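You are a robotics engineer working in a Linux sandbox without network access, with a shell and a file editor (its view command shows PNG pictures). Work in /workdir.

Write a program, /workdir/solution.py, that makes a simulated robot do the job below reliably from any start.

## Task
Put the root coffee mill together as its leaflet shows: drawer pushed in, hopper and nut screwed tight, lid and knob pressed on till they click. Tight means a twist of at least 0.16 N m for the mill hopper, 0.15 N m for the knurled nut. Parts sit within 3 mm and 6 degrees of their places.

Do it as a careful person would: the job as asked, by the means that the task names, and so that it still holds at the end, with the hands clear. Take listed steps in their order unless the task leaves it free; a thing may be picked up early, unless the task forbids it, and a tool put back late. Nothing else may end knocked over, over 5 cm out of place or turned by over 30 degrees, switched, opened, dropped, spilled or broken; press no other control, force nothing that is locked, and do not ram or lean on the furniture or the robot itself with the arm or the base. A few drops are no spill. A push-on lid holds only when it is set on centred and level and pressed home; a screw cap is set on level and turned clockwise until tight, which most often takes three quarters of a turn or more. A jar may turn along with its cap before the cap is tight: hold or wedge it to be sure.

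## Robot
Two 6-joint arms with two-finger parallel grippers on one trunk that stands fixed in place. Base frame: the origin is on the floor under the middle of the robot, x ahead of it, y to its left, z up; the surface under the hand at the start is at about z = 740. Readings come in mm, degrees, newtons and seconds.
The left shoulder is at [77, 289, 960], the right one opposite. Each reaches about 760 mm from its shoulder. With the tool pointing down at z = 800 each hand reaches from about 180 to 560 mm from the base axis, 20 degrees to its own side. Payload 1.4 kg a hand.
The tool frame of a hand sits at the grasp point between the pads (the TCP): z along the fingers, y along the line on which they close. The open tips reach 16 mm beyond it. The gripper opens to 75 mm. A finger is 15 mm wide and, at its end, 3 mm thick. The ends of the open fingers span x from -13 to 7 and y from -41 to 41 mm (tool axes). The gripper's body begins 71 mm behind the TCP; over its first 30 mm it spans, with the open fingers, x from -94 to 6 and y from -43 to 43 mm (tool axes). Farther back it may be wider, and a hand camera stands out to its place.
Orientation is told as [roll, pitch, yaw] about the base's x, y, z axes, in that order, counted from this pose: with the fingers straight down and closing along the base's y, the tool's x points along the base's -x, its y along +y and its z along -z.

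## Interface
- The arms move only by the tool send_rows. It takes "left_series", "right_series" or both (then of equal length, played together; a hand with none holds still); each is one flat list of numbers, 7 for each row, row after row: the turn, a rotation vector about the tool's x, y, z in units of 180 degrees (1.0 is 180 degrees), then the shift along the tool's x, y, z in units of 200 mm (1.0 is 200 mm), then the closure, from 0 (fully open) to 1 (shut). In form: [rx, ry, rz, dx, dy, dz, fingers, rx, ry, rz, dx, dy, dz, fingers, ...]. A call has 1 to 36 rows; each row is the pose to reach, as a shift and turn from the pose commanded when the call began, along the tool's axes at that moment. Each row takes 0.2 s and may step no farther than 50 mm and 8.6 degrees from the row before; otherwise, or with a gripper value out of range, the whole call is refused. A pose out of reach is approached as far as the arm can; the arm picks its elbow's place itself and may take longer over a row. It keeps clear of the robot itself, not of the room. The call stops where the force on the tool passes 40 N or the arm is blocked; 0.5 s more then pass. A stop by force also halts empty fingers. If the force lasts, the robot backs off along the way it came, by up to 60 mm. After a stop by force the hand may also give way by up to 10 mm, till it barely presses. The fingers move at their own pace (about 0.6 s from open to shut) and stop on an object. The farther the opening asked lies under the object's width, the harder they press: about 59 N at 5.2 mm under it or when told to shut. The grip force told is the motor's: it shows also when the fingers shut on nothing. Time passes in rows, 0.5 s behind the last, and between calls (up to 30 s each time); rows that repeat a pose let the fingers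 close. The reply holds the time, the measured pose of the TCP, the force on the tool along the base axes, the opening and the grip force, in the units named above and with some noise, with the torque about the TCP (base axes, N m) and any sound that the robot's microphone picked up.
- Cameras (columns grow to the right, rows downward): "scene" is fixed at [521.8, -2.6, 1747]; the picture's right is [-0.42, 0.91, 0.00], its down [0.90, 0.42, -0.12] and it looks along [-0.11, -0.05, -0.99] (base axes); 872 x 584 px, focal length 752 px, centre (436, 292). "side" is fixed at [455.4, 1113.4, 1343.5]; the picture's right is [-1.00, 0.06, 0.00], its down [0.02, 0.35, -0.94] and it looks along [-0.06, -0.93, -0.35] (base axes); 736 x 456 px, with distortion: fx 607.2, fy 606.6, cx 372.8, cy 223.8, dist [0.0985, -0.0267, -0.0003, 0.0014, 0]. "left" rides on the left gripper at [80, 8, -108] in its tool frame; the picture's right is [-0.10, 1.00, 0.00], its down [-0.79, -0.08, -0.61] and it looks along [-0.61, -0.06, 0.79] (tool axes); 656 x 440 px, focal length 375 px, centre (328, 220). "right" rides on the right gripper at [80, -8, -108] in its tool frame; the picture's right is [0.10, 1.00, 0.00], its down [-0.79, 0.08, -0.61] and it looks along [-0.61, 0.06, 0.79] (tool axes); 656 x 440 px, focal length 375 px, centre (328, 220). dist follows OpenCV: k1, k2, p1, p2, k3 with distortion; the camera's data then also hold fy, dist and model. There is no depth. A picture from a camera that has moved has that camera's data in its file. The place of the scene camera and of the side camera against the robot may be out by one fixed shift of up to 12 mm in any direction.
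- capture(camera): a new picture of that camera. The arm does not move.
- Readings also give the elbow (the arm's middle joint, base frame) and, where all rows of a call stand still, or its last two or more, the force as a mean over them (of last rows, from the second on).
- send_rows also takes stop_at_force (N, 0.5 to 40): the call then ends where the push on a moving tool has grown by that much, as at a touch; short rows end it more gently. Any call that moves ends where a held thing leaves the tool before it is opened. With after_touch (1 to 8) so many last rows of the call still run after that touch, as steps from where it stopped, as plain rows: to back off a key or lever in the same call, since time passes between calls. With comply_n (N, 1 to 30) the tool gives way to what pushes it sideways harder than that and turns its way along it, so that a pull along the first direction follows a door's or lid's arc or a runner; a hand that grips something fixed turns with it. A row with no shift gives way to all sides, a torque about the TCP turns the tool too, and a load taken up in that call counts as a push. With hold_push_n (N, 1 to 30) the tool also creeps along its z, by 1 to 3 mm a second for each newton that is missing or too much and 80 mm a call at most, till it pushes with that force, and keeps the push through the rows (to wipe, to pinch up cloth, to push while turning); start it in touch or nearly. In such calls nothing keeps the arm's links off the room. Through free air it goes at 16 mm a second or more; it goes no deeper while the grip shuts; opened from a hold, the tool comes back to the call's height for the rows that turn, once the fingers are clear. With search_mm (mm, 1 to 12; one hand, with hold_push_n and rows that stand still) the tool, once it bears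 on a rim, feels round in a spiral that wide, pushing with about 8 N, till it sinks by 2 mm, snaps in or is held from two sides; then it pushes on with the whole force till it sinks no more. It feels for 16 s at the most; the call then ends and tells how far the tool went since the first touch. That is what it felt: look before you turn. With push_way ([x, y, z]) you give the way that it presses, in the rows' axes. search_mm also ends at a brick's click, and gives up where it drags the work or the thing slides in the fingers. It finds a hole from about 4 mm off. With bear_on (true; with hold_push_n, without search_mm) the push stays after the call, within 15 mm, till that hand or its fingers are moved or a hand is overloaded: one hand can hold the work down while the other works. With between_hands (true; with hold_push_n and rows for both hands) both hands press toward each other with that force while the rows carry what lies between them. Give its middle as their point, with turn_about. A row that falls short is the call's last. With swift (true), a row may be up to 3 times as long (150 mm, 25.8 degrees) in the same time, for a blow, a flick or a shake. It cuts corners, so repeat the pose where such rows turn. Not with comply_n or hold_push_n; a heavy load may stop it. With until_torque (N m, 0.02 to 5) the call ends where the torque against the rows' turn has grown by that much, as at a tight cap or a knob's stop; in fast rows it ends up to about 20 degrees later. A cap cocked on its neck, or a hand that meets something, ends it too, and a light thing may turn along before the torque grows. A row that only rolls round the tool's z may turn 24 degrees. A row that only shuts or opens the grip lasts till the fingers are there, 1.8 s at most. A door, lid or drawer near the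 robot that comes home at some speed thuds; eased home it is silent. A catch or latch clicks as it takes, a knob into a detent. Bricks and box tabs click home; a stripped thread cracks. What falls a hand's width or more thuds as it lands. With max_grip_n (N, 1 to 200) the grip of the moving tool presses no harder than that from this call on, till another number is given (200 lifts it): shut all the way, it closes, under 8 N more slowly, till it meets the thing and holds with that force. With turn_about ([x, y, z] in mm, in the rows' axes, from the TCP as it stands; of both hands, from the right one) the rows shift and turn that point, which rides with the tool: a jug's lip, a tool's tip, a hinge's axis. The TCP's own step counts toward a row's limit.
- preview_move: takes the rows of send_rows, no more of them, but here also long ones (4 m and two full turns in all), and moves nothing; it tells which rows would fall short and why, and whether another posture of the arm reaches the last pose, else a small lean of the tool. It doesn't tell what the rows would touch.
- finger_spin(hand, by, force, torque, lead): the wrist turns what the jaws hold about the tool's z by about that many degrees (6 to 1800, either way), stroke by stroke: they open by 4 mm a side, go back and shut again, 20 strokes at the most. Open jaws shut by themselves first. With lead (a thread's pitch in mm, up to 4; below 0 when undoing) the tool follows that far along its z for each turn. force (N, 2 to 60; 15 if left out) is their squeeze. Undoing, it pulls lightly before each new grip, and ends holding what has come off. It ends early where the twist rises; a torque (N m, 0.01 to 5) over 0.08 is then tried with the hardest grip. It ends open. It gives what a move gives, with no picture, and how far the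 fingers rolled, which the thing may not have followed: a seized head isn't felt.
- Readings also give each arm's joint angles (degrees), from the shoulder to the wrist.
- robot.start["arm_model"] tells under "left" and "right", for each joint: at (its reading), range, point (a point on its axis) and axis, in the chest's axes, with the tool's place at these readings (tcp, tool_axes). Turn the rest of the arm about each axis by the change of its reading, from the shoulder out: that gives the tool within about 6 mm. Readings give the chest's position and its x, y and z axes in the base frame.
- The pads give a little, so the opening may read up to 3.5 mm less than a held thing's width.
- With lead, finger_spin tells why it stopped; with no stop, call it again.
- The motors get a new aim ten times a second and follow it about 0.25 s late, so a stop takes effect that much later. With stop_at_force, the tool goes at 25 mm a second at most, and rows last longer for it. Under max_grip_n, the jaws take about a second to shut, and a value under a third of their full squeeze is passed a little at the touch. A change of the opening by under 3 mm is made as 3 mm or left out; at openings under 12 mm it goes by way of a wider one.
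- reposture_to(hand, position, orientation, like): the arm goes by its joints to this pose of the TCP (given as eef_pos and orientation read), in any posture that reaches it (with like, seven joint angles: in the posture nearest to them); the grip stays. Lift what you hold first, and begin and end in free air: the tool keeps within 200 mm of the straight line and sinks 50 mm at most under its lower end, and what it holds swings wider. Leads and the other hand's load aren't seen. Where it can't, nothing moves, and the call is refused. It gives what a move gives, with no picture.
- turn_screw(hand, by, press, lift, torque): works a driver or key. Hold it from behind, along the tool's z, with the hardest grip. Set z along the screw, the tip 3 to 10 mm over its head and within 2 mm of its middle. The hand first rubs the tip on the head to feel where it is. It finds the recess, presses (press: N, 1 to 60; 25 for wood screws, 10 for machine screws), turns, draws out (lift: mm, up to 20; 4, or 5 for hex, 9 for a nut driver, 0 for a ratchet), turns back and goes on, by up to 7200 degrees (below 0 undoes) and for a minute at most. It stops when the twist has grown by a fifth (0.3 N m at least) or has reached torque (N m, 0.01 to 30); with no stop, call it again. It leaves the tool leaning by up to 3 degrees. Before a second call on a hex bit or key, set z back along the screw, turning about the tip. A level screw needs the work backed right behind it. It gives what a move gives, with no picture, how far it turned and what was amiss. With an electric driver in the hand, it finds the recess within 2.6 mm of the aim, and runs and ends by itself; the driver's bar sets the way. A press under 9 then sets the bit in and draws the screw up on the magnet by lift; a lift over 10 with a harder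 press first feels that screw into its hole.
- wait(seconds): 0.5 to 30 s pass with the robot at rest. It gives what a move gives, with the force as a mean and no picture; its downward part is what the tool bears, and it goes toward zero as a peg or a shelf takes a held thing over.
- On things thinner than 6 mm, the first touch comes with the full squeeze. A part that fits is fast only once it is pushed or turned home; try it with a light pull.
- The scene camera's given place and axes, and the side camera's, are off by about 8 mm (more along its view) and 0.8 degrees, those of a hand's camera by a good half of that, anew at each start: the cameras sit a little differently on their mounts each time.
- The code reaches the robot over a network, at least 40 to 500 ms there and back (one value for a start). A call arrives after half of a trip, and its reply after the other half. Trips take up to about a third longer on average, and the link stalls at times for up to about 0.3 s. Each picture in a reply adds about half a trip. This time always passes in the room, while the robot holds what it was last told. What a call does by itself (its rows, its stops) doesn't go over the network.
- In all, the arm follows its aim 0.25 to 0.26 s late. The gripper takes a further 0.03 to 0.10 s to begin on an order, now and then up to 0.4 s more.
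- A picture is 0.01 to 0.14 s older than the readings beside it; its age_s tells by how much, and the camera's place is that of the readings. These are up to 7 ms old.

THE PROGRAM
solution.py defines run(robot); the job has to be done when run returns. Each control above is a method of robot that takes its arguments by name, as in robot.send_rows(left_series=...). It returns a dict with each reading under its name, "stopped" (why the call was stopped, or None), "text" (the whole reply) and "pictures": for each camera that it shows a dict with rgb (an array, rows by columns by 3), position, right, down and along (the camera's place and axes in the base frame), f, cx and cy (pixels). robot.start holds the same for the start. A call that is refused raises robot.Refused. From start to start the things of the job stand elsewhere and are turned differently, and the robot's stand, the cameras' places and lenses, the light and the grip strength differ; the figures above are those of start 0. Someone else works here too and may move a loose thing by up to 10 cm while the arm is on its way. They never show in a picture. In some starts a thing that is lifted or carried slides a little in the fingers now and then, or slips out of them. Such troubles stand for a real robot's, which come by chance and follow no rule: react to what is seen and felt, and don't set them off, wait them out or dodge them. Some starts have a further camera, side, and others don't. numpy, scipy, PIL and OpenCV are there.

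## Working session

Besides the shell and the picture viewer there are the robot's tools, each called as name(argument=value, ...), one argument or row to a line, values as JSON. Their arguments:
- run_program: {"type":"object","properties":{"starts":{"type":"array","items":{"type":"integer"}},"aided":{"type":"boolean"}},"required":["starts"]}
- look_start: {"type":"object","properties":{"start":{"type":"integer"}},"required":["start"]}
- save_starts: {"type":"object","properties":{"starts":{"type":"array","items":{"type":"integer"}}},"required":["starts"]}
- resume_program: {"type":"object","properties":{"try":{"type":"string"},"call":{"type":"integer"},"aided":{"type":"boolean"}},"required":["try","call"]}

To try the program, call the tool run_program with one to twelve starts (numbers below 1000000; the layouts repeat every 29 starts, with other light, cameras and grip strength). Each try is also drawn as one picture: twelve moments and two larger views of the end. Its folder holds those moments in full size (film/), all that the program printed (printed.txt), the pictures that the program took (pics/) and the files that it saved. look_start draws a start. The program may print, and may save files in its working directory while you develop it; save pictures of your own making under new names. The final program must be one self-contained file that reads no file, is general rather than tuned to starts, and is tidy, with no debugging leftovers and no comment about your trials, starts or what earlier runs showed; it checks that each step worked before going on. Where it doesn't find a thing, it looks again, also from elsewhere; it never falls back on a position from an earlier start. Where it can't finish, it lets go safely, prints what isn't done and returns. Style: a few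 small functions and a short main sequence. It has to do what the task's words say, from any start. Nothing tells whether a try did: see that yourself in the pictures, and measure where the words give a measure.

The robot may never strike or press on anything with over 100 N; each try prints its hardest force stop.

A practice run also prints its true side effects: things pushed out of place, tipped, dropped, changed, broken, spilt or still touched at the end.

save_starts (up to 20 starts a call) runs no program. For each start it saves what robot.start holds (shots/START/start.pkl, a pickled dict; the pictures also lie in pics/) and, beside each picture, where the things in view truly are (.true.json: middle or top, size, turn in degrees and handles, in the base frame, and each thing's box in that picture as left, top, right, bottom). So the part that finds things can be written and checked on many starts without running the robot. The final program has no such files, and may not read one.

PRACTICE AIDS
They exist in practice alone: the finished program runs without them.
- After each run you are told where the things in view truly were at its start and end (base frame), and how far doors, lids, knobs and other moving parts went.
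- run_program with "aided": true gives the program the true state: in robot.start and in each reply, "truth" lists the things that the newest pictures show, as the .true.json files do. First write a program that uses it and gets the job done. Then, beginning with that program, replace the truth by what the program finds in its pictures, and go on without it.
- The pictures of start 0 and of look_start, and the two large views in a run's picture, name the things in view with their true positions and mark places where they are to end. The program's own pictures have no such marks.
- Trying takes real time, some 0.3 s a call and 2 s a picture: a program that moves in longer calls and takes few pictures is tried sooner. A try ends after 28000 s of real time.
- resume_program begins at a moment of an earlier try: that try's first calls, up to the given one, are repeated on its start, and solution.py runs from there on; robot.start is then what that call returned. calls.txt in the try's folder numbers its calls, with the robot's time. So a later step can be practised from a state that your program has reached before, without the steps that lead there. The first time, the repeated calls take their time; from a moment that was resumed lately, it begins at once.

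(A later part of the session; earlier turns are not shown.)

View /tmp/a.png

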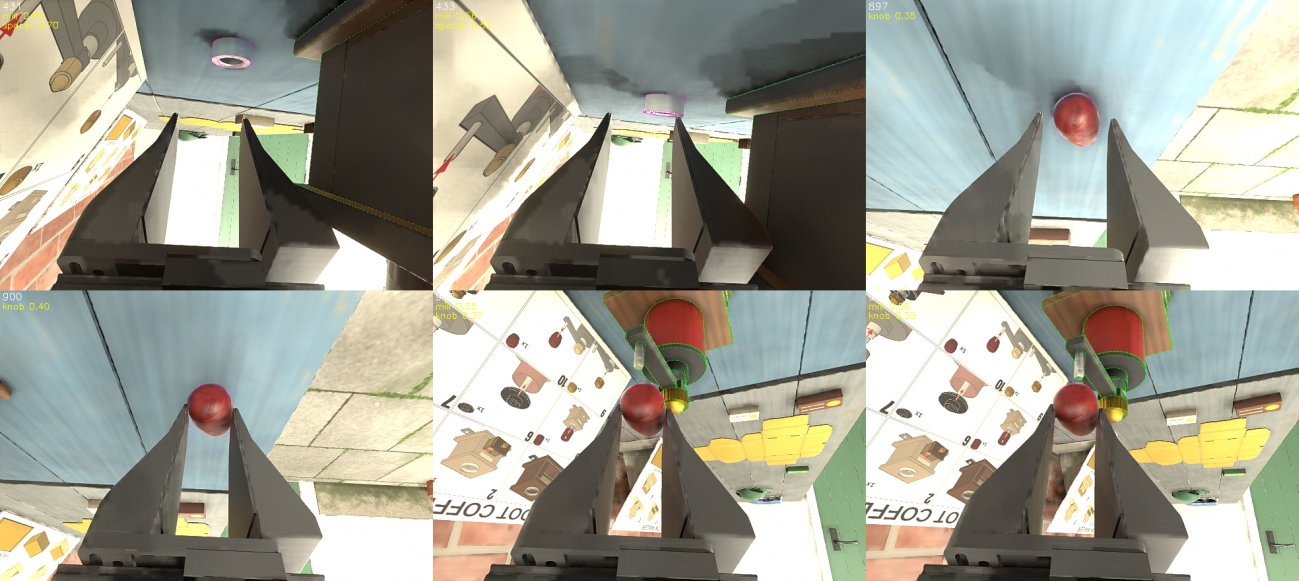

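```bash
cd /workdir; ls; wc -l src/*; cat src/1_geometry.py src/2_shapes.py
```

```text
dev
pics
runs
shots
solution.py
src
start0
  127 src/1_geometry.py
  207 src/2_shapes.py
  236 src/3_vision.py
  206 src/4_arm.py
  164 src/5_bench.py
  360 src/6_plan.py
  314 src/7_hands.py
  375 src/8_job.py
 1989 total
"""Assembles the root coffee mill.

The scene camera finds the mill and its parts. The hand cameras fit edge models of them, which
also tells how far each arm truly is from its readings. Lengths are in mm, angles in degrees.
"""
from dataclasses import dataclass
from operator import itemgetter

import cv2
import numpy as np
from numpy.linalg import inv, norm
from scipy.spatial.transform import Rotation

TABLE = 740.0
UP = np.array([0, 0, 1.0])
first = itemgetter(0)


class Trouble(Exception):
    """A step did not work."""


# ---------------------------------------------------------------- frames and kinematics

def shift(x=0.0, y=0.0, z=0.0):
    """4x4 translation; takes arrays too."""
    xyz = np.stack(np.broadcast_arrays(x, y, z), -1)
    pose = np.tile(np.eye(4), xyz.shape[:-1] + (1, 1))
    pose[..., :3, 3] = xyz
    return pose


def shift_by(vectors):
    return shift(*np.moveaxis(vectors, -1, 0))


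def spin(axis, angle):
    """4x4 rotation about 'x', 'y' or 'z'; takes an array of angles too."""
    i, j = {'x': (1, 2), 'y': (2, 0), 'z': (0, 1)}[axis]
    angle = np.radians(angle)
    pose = np.tile(np.eye(4), angle.shape + (1, 1))
    pose[..., i, i] = pose[..., j, j] = np.cos(angle)
    pose[..., j, i], pose[..., i, j] = np.sin(angle), -np.sin(angle)
    return pose


def from_vector(vector):
    """Pose from a shift and a rotation vector."""
    pose = shift(*vector[:3])
    pose[:3, :3] = Rotation.from_rotvec(vector[3:], degrees=True).as_matrix()
    return pose


def to_vector(pose):
    return np.concatenate([pose[..., :3, 3], Rotation.from_matrix(pose[..., :3, :3]).as_rotvec(degrees=True)], -1)


def difference(goal, pose):
    """Shift and turn from a pose to a goal, in base axes."""
    return np.concatenate([(goal - pose)[..., :3, 3], to_vector(goal @ inv(pose))[..., 3:]], -1)


def apply(pose, points):
    return np.asarray(points) @ np.swapaxes(pose[..., :3, :3], -1, -2) + pose[..., None, :3, 3]


def upright(x, y, z=TABLE, yaw=0.0):
    return shift(x, y, z) @ spin('z', yaw)


def bearing(vector):
    return np.degrees(np.arctan2(vector[..., 1], vector[..., 0]))


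def yaw_of(pose):
    return bearing(pose[..., :2, 0])


def tilt_of(pose):
    return np.degrees(np.arccos(np.clip(pose[..., 2, 2], -1, 1)))


def stands(pose):
    return tilt_of(pose) < 25


def wrap(angle, period=360):
    return (angle + period / 2) % period - period / 2


DOWN = spin('y', 180)
SHOULDER = {'left': np.array([60.0, 300.0, 960.0]), 'right': np.array([60.0, -300.0, 960.0])}
UPPER_ARM, FOREARM, STRAIGHT_ELBOW = 264.0, np.hypot(245, 60), 13.76
WRIST, WRIST_TO_TCP = 74.1, shift(44, 0, 166.2)
JOINT_LOW = np.array([-140, -80, 26, -87, -87, -117])    # with a straighter elbow, friction reads as a large force
JOINT_HIGH = np.array([140, 115, 170, 87, 87, 117])


def forward(side, q):
    """TCP pose at these six joint angles."""
    q = np.moveaxis(q, -1, 0)
    return (shift(*SHOULDER[side]) @ spin('z', q[0]) @ shift(20) @ spin('y', q[1]) @ shift(z=UPPER_ARM)
            @ spin('y', q[2] - 90) @ shift(245, 0, 60) @ spin('y', q[3] - 90) @ shift(z=-WRIST)
            @ spin('x', q[4]) @ spin('z', -q[5]) @ DOWN @ WRIST_TO_TCP)


def inverse(side, pose):
    """Joint angles for TCP poses; an elbow under STRAIGHT_ELBOW tells how far a pose is out of reach."""
    wrist = (pose @ inv(WRIST_TO_TCP))[..., :3, 3] - SHOULDER[side]
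    base = bearing(wrist)
    local = spin('z', -base) @ pose
    lean = np.arctan2(local[..., 0, 2], -local[..., 2, 2])
    out = norm(wrist[..., :2], axis=-1) - 20 - WRIST * np.sin(lean)
    up = wrist[..., 2] + WRIST * np.cos(lean)
    cosine = (out ** 2 + up ** 2 - UPPER_ARM ** 2 - FOREARM ** 2) / (2 * UPPER_ARM * FOREARM)
    bend = np.arccos(np.clip(cosine, -1, 1))
    shoulder = np.degrees(np.arctan2(out, up) - np.arctan2(FOREARM * np.sin(bend), UPPER_ARM + FOREARM * np.cos(bend)))
    elbow = np.degrees(bend) + STRAIGHT_ELBOW - 100 * np.maximum(cosine - 1, 0)
    hand = spin('y', np.degrees(lean)) @ local
    return np.stack([base, shoulder, elbow, 180 - shoulder - elbow - np.degrees(lean),
                     np.degrees(np.arcsin(np.clip(local[..., 1, 2], -1, 1))),
                     np.degrees(np.arctan2(hand[..., 0, 1], -hand[..., 0, 0]))], -1)


def room_to_limits(q):
    return np.minimum(q - JOINT_LOW, JOINT_HIGH - q).min(-1)


# ---------------------------------------------------------------- shapes of the things

@dataclass
class Box:
    colour: str
    x: tuple
    y: tuple
    z: tuple

    def corners(self):
        return np.array([(x, y, z) for x in self.x for y in self.y for z in self.z], float)

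    def hides(self, points, rays):
        low, high = np.array([self.x, self.y, self.z]).T
        a, b = (low + 0.12 - points) / rays, (high - 0.12 - points) / rays
        return np.maximum(np.minimum(a, b).max(1), 0) < np.minimum(np.maximum(a, b).min(1), 1)

    def holds(self, points):
        low, high = np.array([self.x, self.y, self.z]).T
        return ((points > low) & (points < high)).all(1)

    def distance(self, points):
        low, high = np.array([self.x, self.y, self.z]).T
        return signed_distance(np.maximum(low - points, points - high))

    def edges(self, eye):
        corners = self.corners()
        return [line(corners[i], corners[i | bit]) for bit in (1, 2, 4) for i in range(8) if not i & bit]


@dataclass
class Round:
    """A cylinder, tube or cone about z. rims names its sharp circles: b(ottom), t(op), h(ole), u(nderside's hole)."""
    colour: str
    z: tuple
    radius: tuple
    rims: str = ''
    hole: float = 0.0
    x: float = 0.0

    def corners(self):
        return np.vstack([circle(r, z, self.x, 24)[:, :3] for r, z in zip(self.radius, self.z)])

    def hides(self, points, rays):
        flat, along = points[:, :2] - (self.x, 0), rays[:, :2]
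        a, b = ((z - points[:, 2]) / rays[:, 2] for z in (self.z[0] + 0.12, self.z[1] - 0.12))
        enter, leave = np.maximum(np.minimum(a, b), 0), np.minimum(np.maximum(a, b), 1)
        nearest = np.clip(-(flat * along).sum(1) / (along ** 2).sum(1), enter, np.maximum(enter, leave))
        hit, widest = False, 0
        for t in (nearest, enter, leave):
            radius = norm(flat + along * t[:, None], axis=1)
            hit |= radius < np.interp(points[:, 2] + t * rays[:, 2], self.z, self.radius) - 0.2
            widest = np.maximum(widest, radius)
        return (enter < leave) & hit & (widest > self.hole + 0.12)

    def distance(self, points):
        x, y, z = points.T
        return signed_distance(np.c_[np.hypot(x - self.x, y) - max(self.radius),
                                     np.maximum(self.z[0] - z, z - self.z[1])])

    def edges(self, eye):
        (z0, z1), (r0, r1) = self.z, self.radius
        rims = {'b': (r0, z0), 't': (r1, z1), 'h': (self.hole, z1), 'u': (self.hole, z0)}
        found = [circle(*rims[rim], self.x) for rim in self.rims]
        cosine = (r0 + (r1 - r0) * (eye[2] - z0) / (z1 - z0)) / np.hypot(eye[0] - self.x, eye[1])
        for sign in (-1, 1) if abs(cosine) < 1 else ():
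            angle = np.arctan2(eye[1], eye[0] - self.x) + sign * np.arccos(cosine)
            ends = [(self.x + r * np.cos(angle), r * np.sin(angle), z) for r, z in zip(self.radius, self.z)]
            found.append(line(*ends))
        return found


@dataclass
class Placed:
    """A whole shape as one solid of a larger shape."""
    shape: list
    pose: np.ndarray

    def hides(self, points, rays):
        return hidden(points, (points + rays)[0], [(self.shape, self.pose)])

    def edges(self, eye):
        edges = outline(self.shape, apply(inv(self.pose), [eye])[0])
        return [np.c_[apply(self.pose, edges[:, :3]), edges[:, 3:] @ self.pose[:3, :3].T]]


def signed_distance(beyond):
    return norm(np.maximum(beyond, 0), axis=1) + np.minimum(beyond.max(1), 0)


def corners_of(shape):
    return np.vstack([solid.corners() for solid in shape])


def middle_of(shape):
    corners = corners_of(shape)
    return (corners.min(0) + corners.max(0)) / 2


def resting(shape, place, turns):
    """Poses of a shape that rests on the table with its middle over a place, turned like these poses."""
    poses = shift_by(-turns[..., :3, 3]) @ turns @ shift_by(-middle_of(shape))
    return shift(*place[:2], TABLE - apply(poses, corners_of(shape))[..., 2].min(-1)) @ poses


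def line(a, b, step=1.5):
    """Points along a line, each with its direction."""
    a, b = np.array(a, float), np.array(b, float)
    count = max(2, int(norm(b - a) / step))
    points = a + np.outer((np.arange(count) + 0.5) / count, b - a)
    return np.c_[points, np.tile((b - a) / norm(b - a), (count, 1))]


def circle(radius, z, x=0.0, count=None):
    angle = np.linspace(0, 2 * np.pi, count or int(4.5 * radius + 8), endpoint=False)
    cos, sin = np.cos(angle), np.sin(angle)
    return np.c_[x + radius * cos, radius * sin, z + 0 * cos, -sin, cos, 0 * cos]


def lathe(colour, profile):
    """A smooth body from (z, radius) pairs."""
    return [Round(colour, (z0, z1), (r0, r1)) for (z0, r0), (z1, r1) in zip(profile, profile[1:])]


def hidden(points, eye, things):
    """Which points the (shape, pose) pairs hide from the eye."""
    result = np.zeros(len(points), bool)
    for shape, pose in things:
        local = apply(inv(pose), points)
        rays = apply(inv(pose), [eye]) - local + 1e-7
        for solid in shape:
            result |= solid.hides(local, rays)
    return result


def outline(shape, eye):
    """Edge points of a shape with their directions; seams between flush boxes are left out."""
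    boxes = [solid for solid in shape if isinstance(solid, Box)]
    found = [edge for solid in shape if not isinstance(solid, Box) for edge in solid.edges(eye)]
    if boxes:
        edges = np.vstack([edge for box in boxes for edge in box.edges(eye)])
        a, b = np.roll(edges[:, 3:], 1, 1) * 0.05, np.roll(edges[:, 3:], 2, 1) * 0.05
        filled = sum(np.any([box.holds(edges[:, :3] + step) for box in boxes], 0).astype(int)
                     for step in (a + b, a - b, b - a, -a - b))
        found.append(edges[filled % 2 == 1])
    return np.vstack(found)


BODY = [Box('wood', (-53.9, 53.9), (-53.9, 53.9), (0, 7.6)), Box('wood', (-44, 44), (-26, 26), (7.6, 11.2)),
        Box('wood', (-44, 44), (-44, -26), (7.6, 70.4)), Box('wood', (-44, 44), (26, 44), (7.6, 70.4)),
        Box('wood', (-44, -34), (-26, 26), (11.2, 45.2)), Box('wood', (-44, 44), (-26, 26), (45.2, 70.4)),
        Box('wood', (44, 44.2), (-25.3, 25.3), (52, 63.7)), Box('wood', (-50, 50), (-50, 50), (70.4, 80)),
        Round('steel', (80, 87.9), (23.05, 23.05), 'th', 19.2)]
LUGS = [Box('iron', (-11, 11), (-75, -53), (0, 2)), Box('iron', (-11, 11), (53, 75), (0, 2))]
BLOCK = [Box('wood', (-28, 28), (-28, 28), (0, 16.7))]
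LEAFLET, LEAFLET_LEAN = [Box('paper', (-150, 0), (-210, 210), (0, 320))], spin('y', -34)
SHELF = [Box('dark', (-80, 160), (-410, 410), (TABLE, 893))]
PIN = 65.5    # from the spindle to the crank's pin
SHAPES = {
    'drawer': [Box('wood', (-49, 25.2), (-25, -21.5), (0, 30)), Box('wood', (-49, 25.2), (21.5, 25), (0, 30)),
               Box('wood', (-49, -45.2), (-21.5, 21.5), (0, 30)), Box('wood', (-45.2, 25.2), (-21.5, 21.5), (0, 3.5)),
               Box('wood', (25.2, 31.7), (-29, 29), (0, 35.6)), Round('gold', (13, 23), (6.5, 6.5), x=42)],
    'spindle': [Round('steel', (0, 16.4), (4, 4), 'b'), Round('steel', (16.4, 34), (12.3, 7.3), 'bt'),
                Round('steel', (34, 89.3), (6, 6), 'bt'), Box('steel', (-3.6, 3.6), (-3.6, 3.6), (89.3, 95.4)),
                Round('steel', (96.2, 102.3), (2.9, 2.9), 'b'), Round('steel', (102.3, 103.5), (2.9, 2), 't')],
    'burr': [Round('iron', (0, 16), (18.9, 18.9), 'bthu', 14.9)],
    'hopper': [Round('red', (0, 20), (29, 29), 'bu', 23.3), Round('red', (20, 50), (29, 29), 'th', 26)],
    'lid': [Round('iron', (0, 4.7), (25.6, 25.6), 'bu', 6.3), Round('iron', (4.7, 8.7), (29, 29), 'bt', 6.3),
            Round('iron', (8.7, 17.7), (13, 13), 'bth', 6.3)],
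    'spacer': [Round('steel', (0, 9), (11.1, 11.1), 'bthu', 7.1)],
    'crank': [Box('iron', (-10, -3.85), (-10, 10), (0, 7.8)), Box('iron', (3.85, 10), (-10, 10), (0, 7.8)),
              Box('iron', (-3.85, 3.85), (-10, -3.85), (0, 7.8)), Box('iron', (-3.85, 3.85), (3.85, 10), (0, 7.8)),
              Box('iron', (10, 74), (-6.2, 6.2), (0.9, 6.9)), Round('steel', (6.9, 22), (3, 3), 'b', x=PIN),
              Round('steel', (22, 25.5), (3, 2), 't', x=PIN)],
    'nut': [Round('gold', (0, 10.8), (12.4, 12.4), 'btu', 3.3), Round('gold', (10.8, 13), (8.9, 7.8), 'b'),
            *lathe('gold', [(13, 7.8), (15.5, 5.6), (17, 1.5)])],
    'knob': [Round('red', (0, 6), (8.7, 10.4), 'bu', 3.3),
             *lathe('red', [(6, 10.4), (12, 12.2), (17, 12.5), (21, 12), (24, 11.4), (27, 9.2), (29.2, 3)])],
}

# One finger as the hand camera sees it, in tool axes, y counted from its pad.
FINGER = np.array([(-46, 2, -30), (-7.9, -0.3, 13.1), (4.6, 0.3, 16.2), (6, 2.6, 15.3), (5.9, 7.5, -11.8),
                   (6.2, 23.2, -50.3), (6.2, 24, -70), (6.2, 0, -70), (-60, 0, -45)])
RAIL = np.array([(x, y, z) for x in (7, -10) for y in (-70, 70) for z in (-56, -90)])
SHUT_HAND = [Box('dark', (-20, 7), (-7, 7), (-5, 16)), Box('dark', (-47, 7), (-16, 16), (-30, -5)),
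             Box('dark', (-94, 7), (-25, 25), (-55, -30)), Box('dark', (-94, 7), (-47, 47), (-260, -55)),
             Box('dark', (7, 108), (-25, 25), (-140, -95))]
MOUNT = {side: shift(79.85, 7.95 * sign, -108.2) @ spin('z', 90 + 5.6 * sign) @ spin('x', -37.72)
         for side, sign in (('left', 1), ('right', -1))}


def fingers(gap):
    return [(FINGER + (0, gap / 2, 0)) * (1, sign, 1) for sign in (-1, 1)]


def hand_points(gap, mount):
    """Points on the hand in tool axes, and the room that each needs."""
    levels = np.array([-15, -7, 2, 12, 22, 32, 42, 52])
    front, thick = np.interp(levels, (-15, 30, 52), (-9, -47, -92)), np.interp(levels, (-15, 12, 52), (3.5, 7.5, 24))
    finger = [(x, sign * (gap / 2 + y), -z) for z, far, outer in zip(levels, front, thick) for sign in (-1, 1)
              for x in np.linspace(6, far, int(3 - far / 14)) for y in (0, outer)]
    palm = [(x, y, -71) for x in np.linspace(-94, 6, 7) for y in np.linspace(-45, 45, 7)]
    wrist = [circle(radius, z, -44, 12)[:, :3] for radius, z in ((45, -100), (35, -140), (50, -190), (50, -240))]
    camera = apply(mount, Box('dark', (-11, 11), (-11, 11), (-24, -2)).corners())
    points = np.vstack([finger, palm, *wrist, camera, [(x, 0, -114) for x in range(0, 80, 15)]])
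    return points, np.where(np.arange(len(points)) < len(finger), 1.0, 4.0)
```

```bash
cd /workdir; cat src/3_vision.py
```

```text
# ---------------------------------------------------------------- pictures

# log red/blue, log green/blue and log brightness against the table's paint, and their spread
COLOURS = {'table': ((0, 0, -0.1), (0.07, 0.05, 0.4)), 'dark': ((0.1, 0.03, -1.2), (0.25, 0.15, 0.4)),
           'iron': ((0.24, 0.08, -0.4), (0.08, 0.05, 0.35)), 'steel': ((0.26, 0.1, 0.5), (0.13, 0.07, 0.35)),
           'wood': ((0.64, 0.29, -0.2), (0.16, 0.09, 0.5)), 'red': ((0.95, 0.1, -0.5), (0.3, 0.09, 0.6)),
           'gold': ((1.15, 0.76, -0.1), (0.35, 0.22, 0.6))}


class View:
    """A picture with its camera's pose; blind marks the pixels that the hand itself covers."""

    def __init__(self, picture, pose=None):
        self.rgb = np.asarray(picture['rgb'], np.float32)
        self.focal, self.centre = picture['f'], np.array([picture['cx'], picture['cy']]) - 0.5
        self.pose = pose
        if pose is None:
            self.pose = shift(*picture['position'])
            self.pose[:3, :3] = np.array([picture['right'], picture['down'], picture['along']]).T
        self.blind = np.zeros(self.rgb.shape[:2], np.uint8)
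        self._slopes, self._colours = {}, None

    def pixels(self, points):
        local = apply(inv(self.pose), points)
        return local[..., :2] / np.maximum(local[..., 2:], 10) * self.focal + self.centre

    def on_level(self, pixels, z):
        rays = np.c_[(pixels - self.centre) / self.focal, np.ones(len(pixels))] @ self.pose[:3, :3].T
        return self.pose[:3, 3] + rays * (z - self.pose[2, 3]) / rays[:, 2:]

    def sample(self, image, pixels, outside=0):
        maps = pixels.astype(np.float32).reshape(len(pixels), -1, 2)
        return cv2.remap(image, maps, None, cv2.INTER_LINEAR, borderValue=outside)

    def sees(self, points):
        return self.sample(self.blind, self.pixels(points), outside=1)[:, 0] == 0

    def contrast(self, pixels, normals, blur=0.7):
        """Slope of the colours across an edge: all of it, and its excess over the slope along the edge."""
        if blur not in self._slopes:
            smooth = cv2.GaussianBlur(np.sqrt(self.rgb + 8), (0, 0), blur)
            self._slopes[blur] = [cv2.Scharr(smooth, -1, i, 1 - i) * blur / 22 for i in (1, 0)]
        gx, gy = (self.sample(slope, pixels) for slope in self._slopes[blur])
        nx, ny = normals.T.astype(np.float32)[:, :, None, None]
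        across, along = norm(gx * nx + gy * ny, axis=2), norm(gx * ny - gy * nx, axis=2)
        return across, np.maximum(across - along, 0)

    def colours(self):
        """For each colour, how likely each pixel shows it."""
        if self._colours is None:
            log = np.log(cv2.GaussianBlur(self.rgb, (0, 0), 0.8) + 6)
            tone = np.dstack([log[..., 0] - log[..., 2], log[..., 1] - log[..., 2], log.mean(2)])
            lit = tone[tone[..., 2] > np.percentile(tone[..., 2], 20)][::7]
            paint = np.percentile(lit, 6, axis=0)
            for _ in range(4):
                paint = np.median(lit[abs(lit[:, 0] - paint[0]) < 0.07], axis=0)
            odds = {name: np.exp(-0.5 * (((tone - paint - mean) / spread) ** 2).sum(2)).astype(np.float32)
                    for name, (mean, spread) in COLOURS.items()}
            total = sum(odds.values()) + 0.005
            self._colours = {name: odd / total for name, odd in odds.items()}
        return self._colours


class HandView(View):
    """A picture of a hand camera. What lies between the pads is hidden only by the fronts of the fingers."""

    def __init__(self, picture, mount, gap):
        super().__init__(picture, mount)
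        self.mount, self.gap, self.fronts = mount, gap, self.blind.copy()
        for points in [*fingers(gap), RAIL]:
            fill(self.blind, self.pixels(points), 1)
            fill(self.fronts, self.pixels(points[points[:, 0] > 0]), 1)
        self.blind, self.fronts = (cv2.dilate(mask, np.ones((size, size), np.uint8))
                                   for mask, size in ((self.blind, 7), (self.fronts, 5)))

    def sees(self, points):
        between = abs(apply(self.mount @ inv(self.pose), points)[:, 1]) < self.gap / 2
        return super().sees(points) | between & (self.sample(self.fronts, self.pixels(points), outside=1)[:, 0] == 0)


def fill(image, pixels, value):
    hull = cv2.convexHull(np.round(np.clip(pixels, -2000, 3000) * 16).astype(np.int32))
    cv2.fillConvexPoly(image, hull, value, shift=4)


def paint(view, shape, pose, image, corner=(0, 0)):
    """Draws a shape into an image as numbers of colours, counted from 1."""
    names = list(COLOURS)
    for solid in shape:
        fill(image, view.pixels(apply(pose, solid.corners())) - corner, 1 + names.index(solid.colour))
        if 'h' in getattr(solid, 'rims', '') and solid.colour != 'red' and stands(pose):
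            hole = circle(solid.hole * 0.85, solid.z[1])[:, :3]
            fill(image, view.pixels(apply(pose, hole)) - corner, 1 + names.index('dark'))


def likeness(view, shape, pose, slack):
    """How well the colours of a shape on the table match near this pose: (score, better pose)."""
    scale = view.focal / norm(pose[:3, 3] - view.pose[:3, 3])
    pixels = view.pixels(apply(pose, corners_of(shape)))
    rim, slack = int(7 * scale) + 1, int(slack * scale) + 1
    low, high = np.floor(pixels.min(0)).astype(int) - rim, np.ceil(pixels.max(0)).astype(int) + rim
    if (high - low).max() > 700:
        return 0.0, pose
    drawn = np.zeros((high - low)[::-1], np.uint8)
    paint(view, shape, pose, drawn, low)
    around = cv2.distanceTransform((drawn == 0).astype(np.uint8), cv2.DIST_L2, 3)
    window = np.dstack(np.meshgrid(*(np.arange(a - slack, b + slack) for a, b in zip(low, high))))
    known = 1 - view.sample(view.blind, window, outside=1).astype(np.float32)
    colours = view.colours()

    def share(image, region):
        image = known * view.sample(image, window) + 0.4 * (1 - known)
        return cv2.matchTemplate(image, region.astype(np.float32), cv2.TM_CCORR) / region.sum()

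    regions = {name: drawn == 1 + i for i, name in enumerate(COLOURS) if (drawn == 1 + i).any()}
    weights = {name: np.sqrt(region.sum()) for name, region in regions.items()}
    images = {**colours, 'dark': colours['dark'] + 0.6 * (colours['table'] + colours['iron']),
              'iron': colours['iron'] + 0.5 * colours['dark']}
    inside = sum(weights[name] * share(images[name], region) for name, region in regions.items())
    main = max(weights, key=weights.get)
    outside = share(colours['table'] + 0.5 * (1 - colours['table'] - colours[main]), (around > 1) & (around < rim))
    _, score, _, best = cv2.minMaxLoc(inside / sum(weights.values()) * outside)
    middle = apply(pose, [middle_of(shape)])
    moved = view.on_level(view.pixels(middle) + best - slack, middle[0, 2]) - middle
    return score, shift(*moved[0]) @ pose


def search(view, shape, near, radius, turns, claimed=0):
    """Scores and poses of a shape on the table by its colours, best first; turns are the ways in which it may lie."""
    narrow, wide, height = np.ptp(apply(turns[0], corners_of(shape)), axis=0)
    narrow, wide = sorted((narrow, wide))
    steps = np.arange(-radius, radius + 1, 2.0)
    grid = np.dstack([*np.meshgrid(near[0] + steps, near[1] + steps), np.full((len(steps),) * 2, TABLE + height / 2)])
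    colours, pixels = view.colours(), view.pixels(grid)
    wanted = view.sample(colours[shape[0].colour] * ((view.blind | claimed) == 0), pixels)
    table = view.sample(colours['table'], pixels)
    response = cv2.GaussianBlur(wanted, (0, 0), narrow / 7) * cv2.GaussianBlur(table, (0, 0), wide / 3)
    peaks = (response == cv2.dilate(response, np.ones((11, 11)))) & (response > 0.02)

    def likeliest(place, options, slack):
        return max((likeness(view, shape, pose, slack) for pose in resting(shape, place, options)), key=first)

    found = [likeliest(place, turns, wide / 3 + 4) for place in grid[peaks][np.argsort(-response[peaks])[:14]]]
    found = sorted(found, key=first, reverse=True)[:4]
    for yaws in [(-7, 0, 7), (-3, 0, 3)] if len(turns) > 1 else [(0,)] * 2:
        found = [likeliest(apply(pose, [middle_of(shape)])[0], spin('z', yaws) @ pose, 6) for _, pose in found]
    return sorted(found, key=first, reverse=True)


@dataclass
class Fit:
    pose: np.ndarray
    certainty: np.ndarray    # information matrix of a small move in the thing's own axes
    support: float           # share of its visible edge points that the picture confirms
    count: int               # number of visible edge points


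def edges_in_view(view, shape, pose, others):
    eye = view.pose[:3, 3]
    edges = shape if isinstance(shape, np.ndarray) else outline(shape, apply(inv(pose), [eye])[0])
    points = apply(pose, edges[:, :3])
    solids = [] if isinstance(shape, np.ndarray) else [(shape, pose)]
    return edges[view.sees(points) & ~hidden(points, eye, solids + list(others))]


def project_edges(view, edges, pose):
    """Pixels and normals of edge points, and how the pixels follow a small move of the thing."""
    pixels = view.pixels(apply(pose, edges[:, :3]))
    along = view.pixels(apply(pose, edges[:, :3] + 0.1 * edges[:, 3:])) - pixels
    normals = along[:, ::-1] * (1, -1) / (norm(along, axis=1, keepdims=True) + 1e-9)
    moved = [view.pixels(apply(pose @ from_vector(0.01 * step), edges[:, :3])) for step in np.eye(6)]
    return pixels, normals, np.stack([(m - pixels) / 0.01 for m in moved], -1)


def nearest_edges(view, pixels, normals, width):
    """Distance to the likeliest edge along each normal, and its weight."""
    offsets = np.arange(-width - 1, width + 1.1, 0.5)
    slope, strength = view.contrast(pixels[:, None] + normals[:, None] * offsets[:, None], normals)
    peak = (slope[:, 1:-1] >= slope[:, :-2]) & (slope[:, 1:-1] > slope[:, 2:])
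    strength = strength[:, 1:-1] * peak
    best = (strength / (strength + 0.25) * np.exp(-0.5 * (offsets[1:-1] / (0.6 * width)) ** 2)).argmax(1)
    rows = np.arange(len(best))
    left, top, right = (slope[rows, best + i] for i in range(3))
    distance = offsets[best + 1] + 0.25 * np.clip((right - left) / np.maximum(2 * top - left - right, 1e-6), -1, 1)
    strength = strength[rows, best] ** 2
    return distance, strength / (strength + 0.015) / (1 + (distance / max(0.6, width / 4)) ** 2) ** 1.5


def confirmed(view, shape, pose, others):
    """How much more of a shape's outline lies on edges of the picture than by chance."""
    edges = edges_in_view(view, shape, pose, others)
    if len(edges) < 12:
        return 0.0
    pixels, normals, _ = project_edges(view, edges, pose)
    return (nearest_edges(view, pixels, normals, 4)[1] - 0.15).sum()


def rough_fit(view, edges, pose, doubt):
    """Random search within the doubt for the move that lays most edge points on edges."""
    random = np.random.default_rng(0)
    pixels, normals, follow = project_edges(view, edges[::len(edges) // 160 + 1], pose)
    mean, cover = np.zeros(6), doubt
    for blur in (3, 3, 1.5, 1.5, 1.5, 0.7):
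        moves = np.vstack([mean, random.multivariate_normal(mean, cover, 1200)])
        strength = view.contrast(pixels[:, None] + np.einsum('nik,mk->nmi', follow, moves), normals, blur)[1]
        score = (strength / (strength + 0.2)).mean(0) - 0.003 * (moves @ inv(doubt) * moves).sum(1)
        best = moves[np.argsort(-score)[:30]]
        mean, cover = best[:5].mean(0), np.cov(best.T) + 0.1 * cover
    return pose @ from_vector(best[0])


def spread(*sigmas):
    return np.diag(np.square(sigmas, dtype=float))


def fit(view, shape, guess, doubt, others=()):
    """Lays a shape's edges on the picture; doubt is the covariance of the guess in its own axes."""
    best = Fit(guess, np.zeros((6, 6)), 0.0, 0)
    prior = inv(doubt)
    edges = edges_in_view(view, shape, guess, others)
    for pose in (guess, rough_fit(view, edges, guess, doubt)) if len(edges) > 12 else ():
        for step, width in enumerate((5, 4, 4, 3, 3, 2, 2, 2, 2)):
            if step % 3 == 0:
                edges = edges_in_view(view, shape, pose, others)
            if len(edges) <= 12:
                break
            pixels, normals, follow = project_edges(view, edges, pose)
            distance, weight = nearest_edges(view, pixels, normals, width)
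            rows = np.einsum('ni,nik->nk', normals, follow)
            certainty = rows.T @ (rows * weight[:, None])
            pull = rows.T @ (weight * distance) + prior @ to_vector(inv(pose) @ guess)
            pose = pose @ from_vector(np.linalg.solve(certainty + prior, pull))
        else:
            best = max(best, Fit(pose, certainty, weight.mean(), len(edges)), key=lambda f: f.support)
    return best
```

```bash
cd /workdir; cat src/4_arm.py
```

```text
# ---------------------------------------------------------------- the arms

ROW_LIMIT = np.array([45.0, 8.0])
STIFFNESS = np.array([80, 80, 80, 10, 10, 10.0])    # N m per radian
# How far the arm may be from its readings: six joint offsets and the shift of its base.
ERROR_SPREAD = np.array([2, 2, 2, 2, 2, 2, 15, 15, 3.0])


def jacobian(function, x):
    """How a pose follows the entries of x, in base axes."""
    return difference(function(x + 1e-3 * np.eye(len(x))), function(x)).T / 1e-3


def step_sizes(poses):
    """Length and turn of each step of a path."""
    steps = to_vector(inv(poses[:-1]) @ poses[1:])
    return np.c_[norm(steps[:, :3], axis=1), norm(steps[:, 3:], axis=1)]


def sag(q):
    """How far the command has to lie beyond the joints to hold them at these angles."""
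    upper_arm, hand = np.sin(np.radians([q[..., 1], q[..., 1:4].sum(-1)]))[..., None]
    return upper_arm * (0, -0.66, 0, 0, 0, 0) + hand * (0, 0, 0, -0.5, 0, 0) + (0, 0.15, -0.25, 0.15, 0, 0)


def resample(path, marks, places):
    return np.stack([np.interp(places, marks, joint) for joint in path.T], -1)


class Arm:
    """An arm with its readings, the estimate of its errors, and moves that make up for its friction."""

    def __init__(self, robot, side):
        self.robot, self.side = robot, side
        self.errors, self.doubt = np.zeros(len(ERROR_SPREAD)), np.diag(ERROR_SPREAD ** 2)
        self.closure, self.mount, self.clicks = 0.0, MOUNT[side], 0
        self.read(robot.start)
        self.seen_at = self.command = self.q
        self.command_doubt, self.cut_short = 0.1, None

    def read(self, reply):
        side = self.side
        sign = 1 if side == 'right' else -1
        q = np.delete(reply[side + '_joint angles'], 2) * (sign, 1, 1, 1, -sign, sign) + (0, 0, 0, 0, 90 * sign, 0)
        follow = jacobian(lambda angles: forward(side, angles), q)[:3]
        missing = reply[side + '_eef_pos'] - forward(side, q)[:3, 3]
        self.q = q + follow.T @ np.linalg.solve(follow @ follow.T + np.eye(3), missing)
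        self.gap, self.twist, self.reply = reply[side + '_finger_gap'], reply[side + '_ft_torque'][2], reply
        self.clicks += any(sound in str(reply.get('heard')) for sound in ('snap', 'click'))

    def pose_at(self, q, errors=None):
        """True TCP pose at these joint readings."""
        errors = self.errors if errors is None else errors
        return shift(*errors[..., 6:9].T) @ forward(self.side, q + errors[..., :6])

    def joints_for(self, poses):
        return inverse(self.side, shift(*-self.errors[6:9]) @ poses) - self.errors[:6]

    @property
    def pose(self):
        return self.pose_at(self.q)

    @property
    def rest(self):
        """The command that keeps the arm where it is."""
        return self.q + sag(self.q)

    def play(self, aims, **options):
        """Commands joint angles, one row each unless they lie too far apart. Tells why if the call is cut short."""
        aims = np.vstack([self.command, aims])
        marks = np.r_[0, np.cumsum(np.ceil((step_sizes(forward(self.side, aims)) / ROW_LIMIT).max(1) + 1e-6))]
        poses = forward(self.side, resample(aims, marks, np.arange(marks[-1] + 1)))
        self.command = aims[-1]
        for begin in range(0, len(poses) - 1, 36):
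            moves = to_vector(inv(poses[begin]) @ poses[begin + 1:begin + 37])
            rows = np.c_[moves[:, 3:] / 180, moves[:, :3] / 200, np.full(len(moves), self.closure)]
            self.read(self.robot.send_rows(**{self.side + '_series': rows.ravel().tolist()}, **options))
            if self.reply['stopped'] or 'out of reach' in self.reply['text']:
                self.command, self.command_doubt = self.rest, 4.0
                self.cut_short = self.reply['stopped'] or 'out of reach'
                return self.cut_short
        return None

    def tremor(self, rows):
        """A fading to and fro of the command, about as wide as the joints' friction, which keeps them from sticking."""
        reach = norm(self.pose[:2, 3] - SHOULDER[self.side][:2])
        fading = np.interp(np.arange(rows), (rows - 13, rows - 2, rows - 1), (1.3, 0.9, 0))
        signs = (-1.0) ** (np.arange(rows)[::-1] + 1 >> 1)
        return np.outer(fading * signs, (0.35, 0.5 + 0.0021 * reach, -0.95, 0.85, 0.75, 0.55))

    def follow(self, path, speed=30.0, free=True):
        """Follows joint angles at so many mm a row. A move that ends free shows where the command truly is."""
        if self.cut_short and not self.play(self.command + self.tremor(10)):
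            self.command, self.cut_short = self.rest, None
        path = np.vstack([self.command, path + sag(np.array(path))])
        path = resample(path, np.arange(len(path)), np.linspace(0, len(path) - 1, 4 * len(path) - 3))
        marks = np.r_[0, np.cumsum((step_sizes(forward(self.side, path)) / (speed, speed / 4.5)).max(1) + 1e-6)]
        count = int(marks[-1]) + 2
        pace = np.r_[np.minimum(np.minimum(np.arange(count), np.arange(count)[::-1]) + 1, 3), np.zeros(12)]
        aims = resample(path, marks, marks[-1] * np.cumsum(pace) / pace.sum())
        rows = len(aims) if speed < 15 else 13
        aims[-rows:] += self.tremor(rows)
        if self.play(aims):
            raise Trouble(f'the {self.side} arm did not arrive: {self.cut_short}')
        self.command_doubt += 0.03 ** 2 + (0.005 * abs(path[-1] - path[0]).max()) ** 2
        if free:
            miss = self.rest - self.command
            self.command_doubt += 0.3 * max(np.mean(miss ** 2) - 0.3 ** 2, 0)
            share = self.command_doubt / (self.command_doubt + 0.3 ** 2)
            self.command, self.command_doubt = self.command + share * miss, (1 - share) * self.command_doubt

    def move(self, goal, point=np.eye(4), speed=8.0, free=True):
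        """Moves a frame on the tool straight to a goal."""
        start = self.pose @ point
        way = to_vector(inv(start) @ goal)
        poses = np.array([start @ from_vector(way * share) for share in np.linspace(0.2, 1, 5)])
        path = self.joints_for(poses @ inv(point))
        if room_to_limits(path[-1]) < -3:
            raise Trouble(f'a pose is out of reach of the {self.side} arm')
        self.follow(path, speed, free)

    def raised(self, pose, heights, elbow=38):
        """Joint angles with a pose lifted by these heights, drawn in where the elbow would get too straight."""
        outward = pose[:2, 3] - SHOULDER[self.side][:2]
        pull = -np.outer(outward / norm(outward), np.arange(0, 300, 2))
        q = self.joints_for(shift(*pull, np.array(heights)[:, None]) @ pose)
        elbow = np.clip(self.joints_for(pose)[2] - 0.1, JOINT_LOW[2], elbow)
        return np.clip(q[np.arange(len(q)), (q[..., 2] >= elbow).argmax(1)], JOINT_LOW, JOINT_HIGH)

    def lift(self, height):
        self.follow(self.raised(self.pose, np.linspace(0, height, 6)[1:], JOINT_LOW[2]), speed=8)

    def is_at(self, goal, within, point=np.eye(4)):
        """Whether a frame on the tool is at a goal: sideways, in height and in angle."""
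        error = difference(goal, self.pose @ point)
        return norm(error[:2]) < within[0] and abs(error[2]) < within[1] and norm(error[3:]) < within[2]

    def settle(self, goal, within):
        for count in range(4):
            if not self.is_at(goal, within):
                self.move(goal)
            if count and not self.is_at(goal, (8, 12, 6)):
                self.command_doubt = 4.0
                raise Trouble(f'the {self.side} hand is held up')

    def preload(self, force, point=np.eye(4)):
        """How far the command must lie beyond the joints for a frame on the tool to push with a force."""
        levers = jacobian(lambda q: self.pose_at(q) @ point, self.q)[:3] * np.degrees(1e-3)
        return np.degrees(force @ levers / STIFFNESS)

    def lean(self, force, point):
        """Pushes with a frame on the tool, trembling so that it does not stick."""
        if self.play(self.rest + self.preload(force, point) + self.tremor(12)):
            raise Trouble(f'the {self.side} arm was stopped: {self.cut_short}')

    def relax(self):
        """Takes the strain out of a hand that is in touch."""
        self.play(np.linspace(self.command, self.rest, 4)[1:])

    def set_gap(self, gap, **options):
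        self.closure = float(np.clip(1 - gap / 75, 0, 1))
        self.play([self.command] * 2, **options)

    def look(self):
        """A picture of the hand camera, placed by the present estimate."""
        view = HandView(self.robot.capture(camera=self.side)['pictures'][self.side], self.mount, self.gap)
        view.pose = self.pose @ self.mount
        return view

    def calibrate_camera(self):
        """Finds how the camera sits on the hand from the outline of the fingers."""
        view = View(self.robot.capture(camera=self.side)['pictures'][self.side], MOUNT[self.side])
        edges = np.vstack([line(a, b) for finger in fingers(self.gap) for a, b in zip(finger[:5], finger[1:6])])
        found = fit(view, edges, np.eye(4), spread(4.5, 3, 5.5, 0.25, 0.25, 0.25))
        self.mount = inv(found.pose) @ MOUNT[self.side]
        return found.support

    def appearance(self, pose):
        """How a thing at this pose seems to move with each of the arm's errors."""
        moved = self.pose @ inv(self.pose_at(self.q, self.errors + 1e-3 * np.eye(len(self.errors)))) @ pose
        return to_vector(inv(pose) @ moved).T / 1e-3

    def observe(self, view, shape, pose, freedom, others=(), guess=None, least=0.3):
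        """Fits a thing that is at this pose but for its freedom, and corrects the errors, the view and that pose.

        Returns None if the picture does not confirm the thing.
        """
        travelled, self.seen_at = min(abs(self.q - self.seen_at).max(), 60), self.q
        self.doubt[:6, :6] += np.eye(6) * (0.07 ** 2 + (0.01 * travelled) ** 2)
        follow = self.appearance(pose)
        doubt = follow @ self.doubt @ follow.T + freedom
        found = fit(view, shape, pose if guess is None else guess, doubt, others)
        if found.support < least:
            return None
        in_tool, start, offset = inv(self.pose) @ found.pose, self.errors, np.zeros(6)
        noise = inv(found.certainty / 3 + 1e-4 * np.eye(6))
        for _ in range(3):
            follow, now = self.appearance(pose), pose @ from_vector(offset)
            gain = inv(follow @ self.doubt @ follow.T + freedom + noise)
            miss = to_vector(inv(now) @ self.pose @ in_tool) + follow @ (self.errors - start) + offset
            self.errors, offset = start + self.doubt @ follow.T @ gain @ miss, freedom @ gain @ miss
        self.doubt -= self.doubt @ follow.T @ gain @ follow @ self.doubt
        view.pose = self.pose @ self.mount
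        return pose @ from_vector(offset)
```

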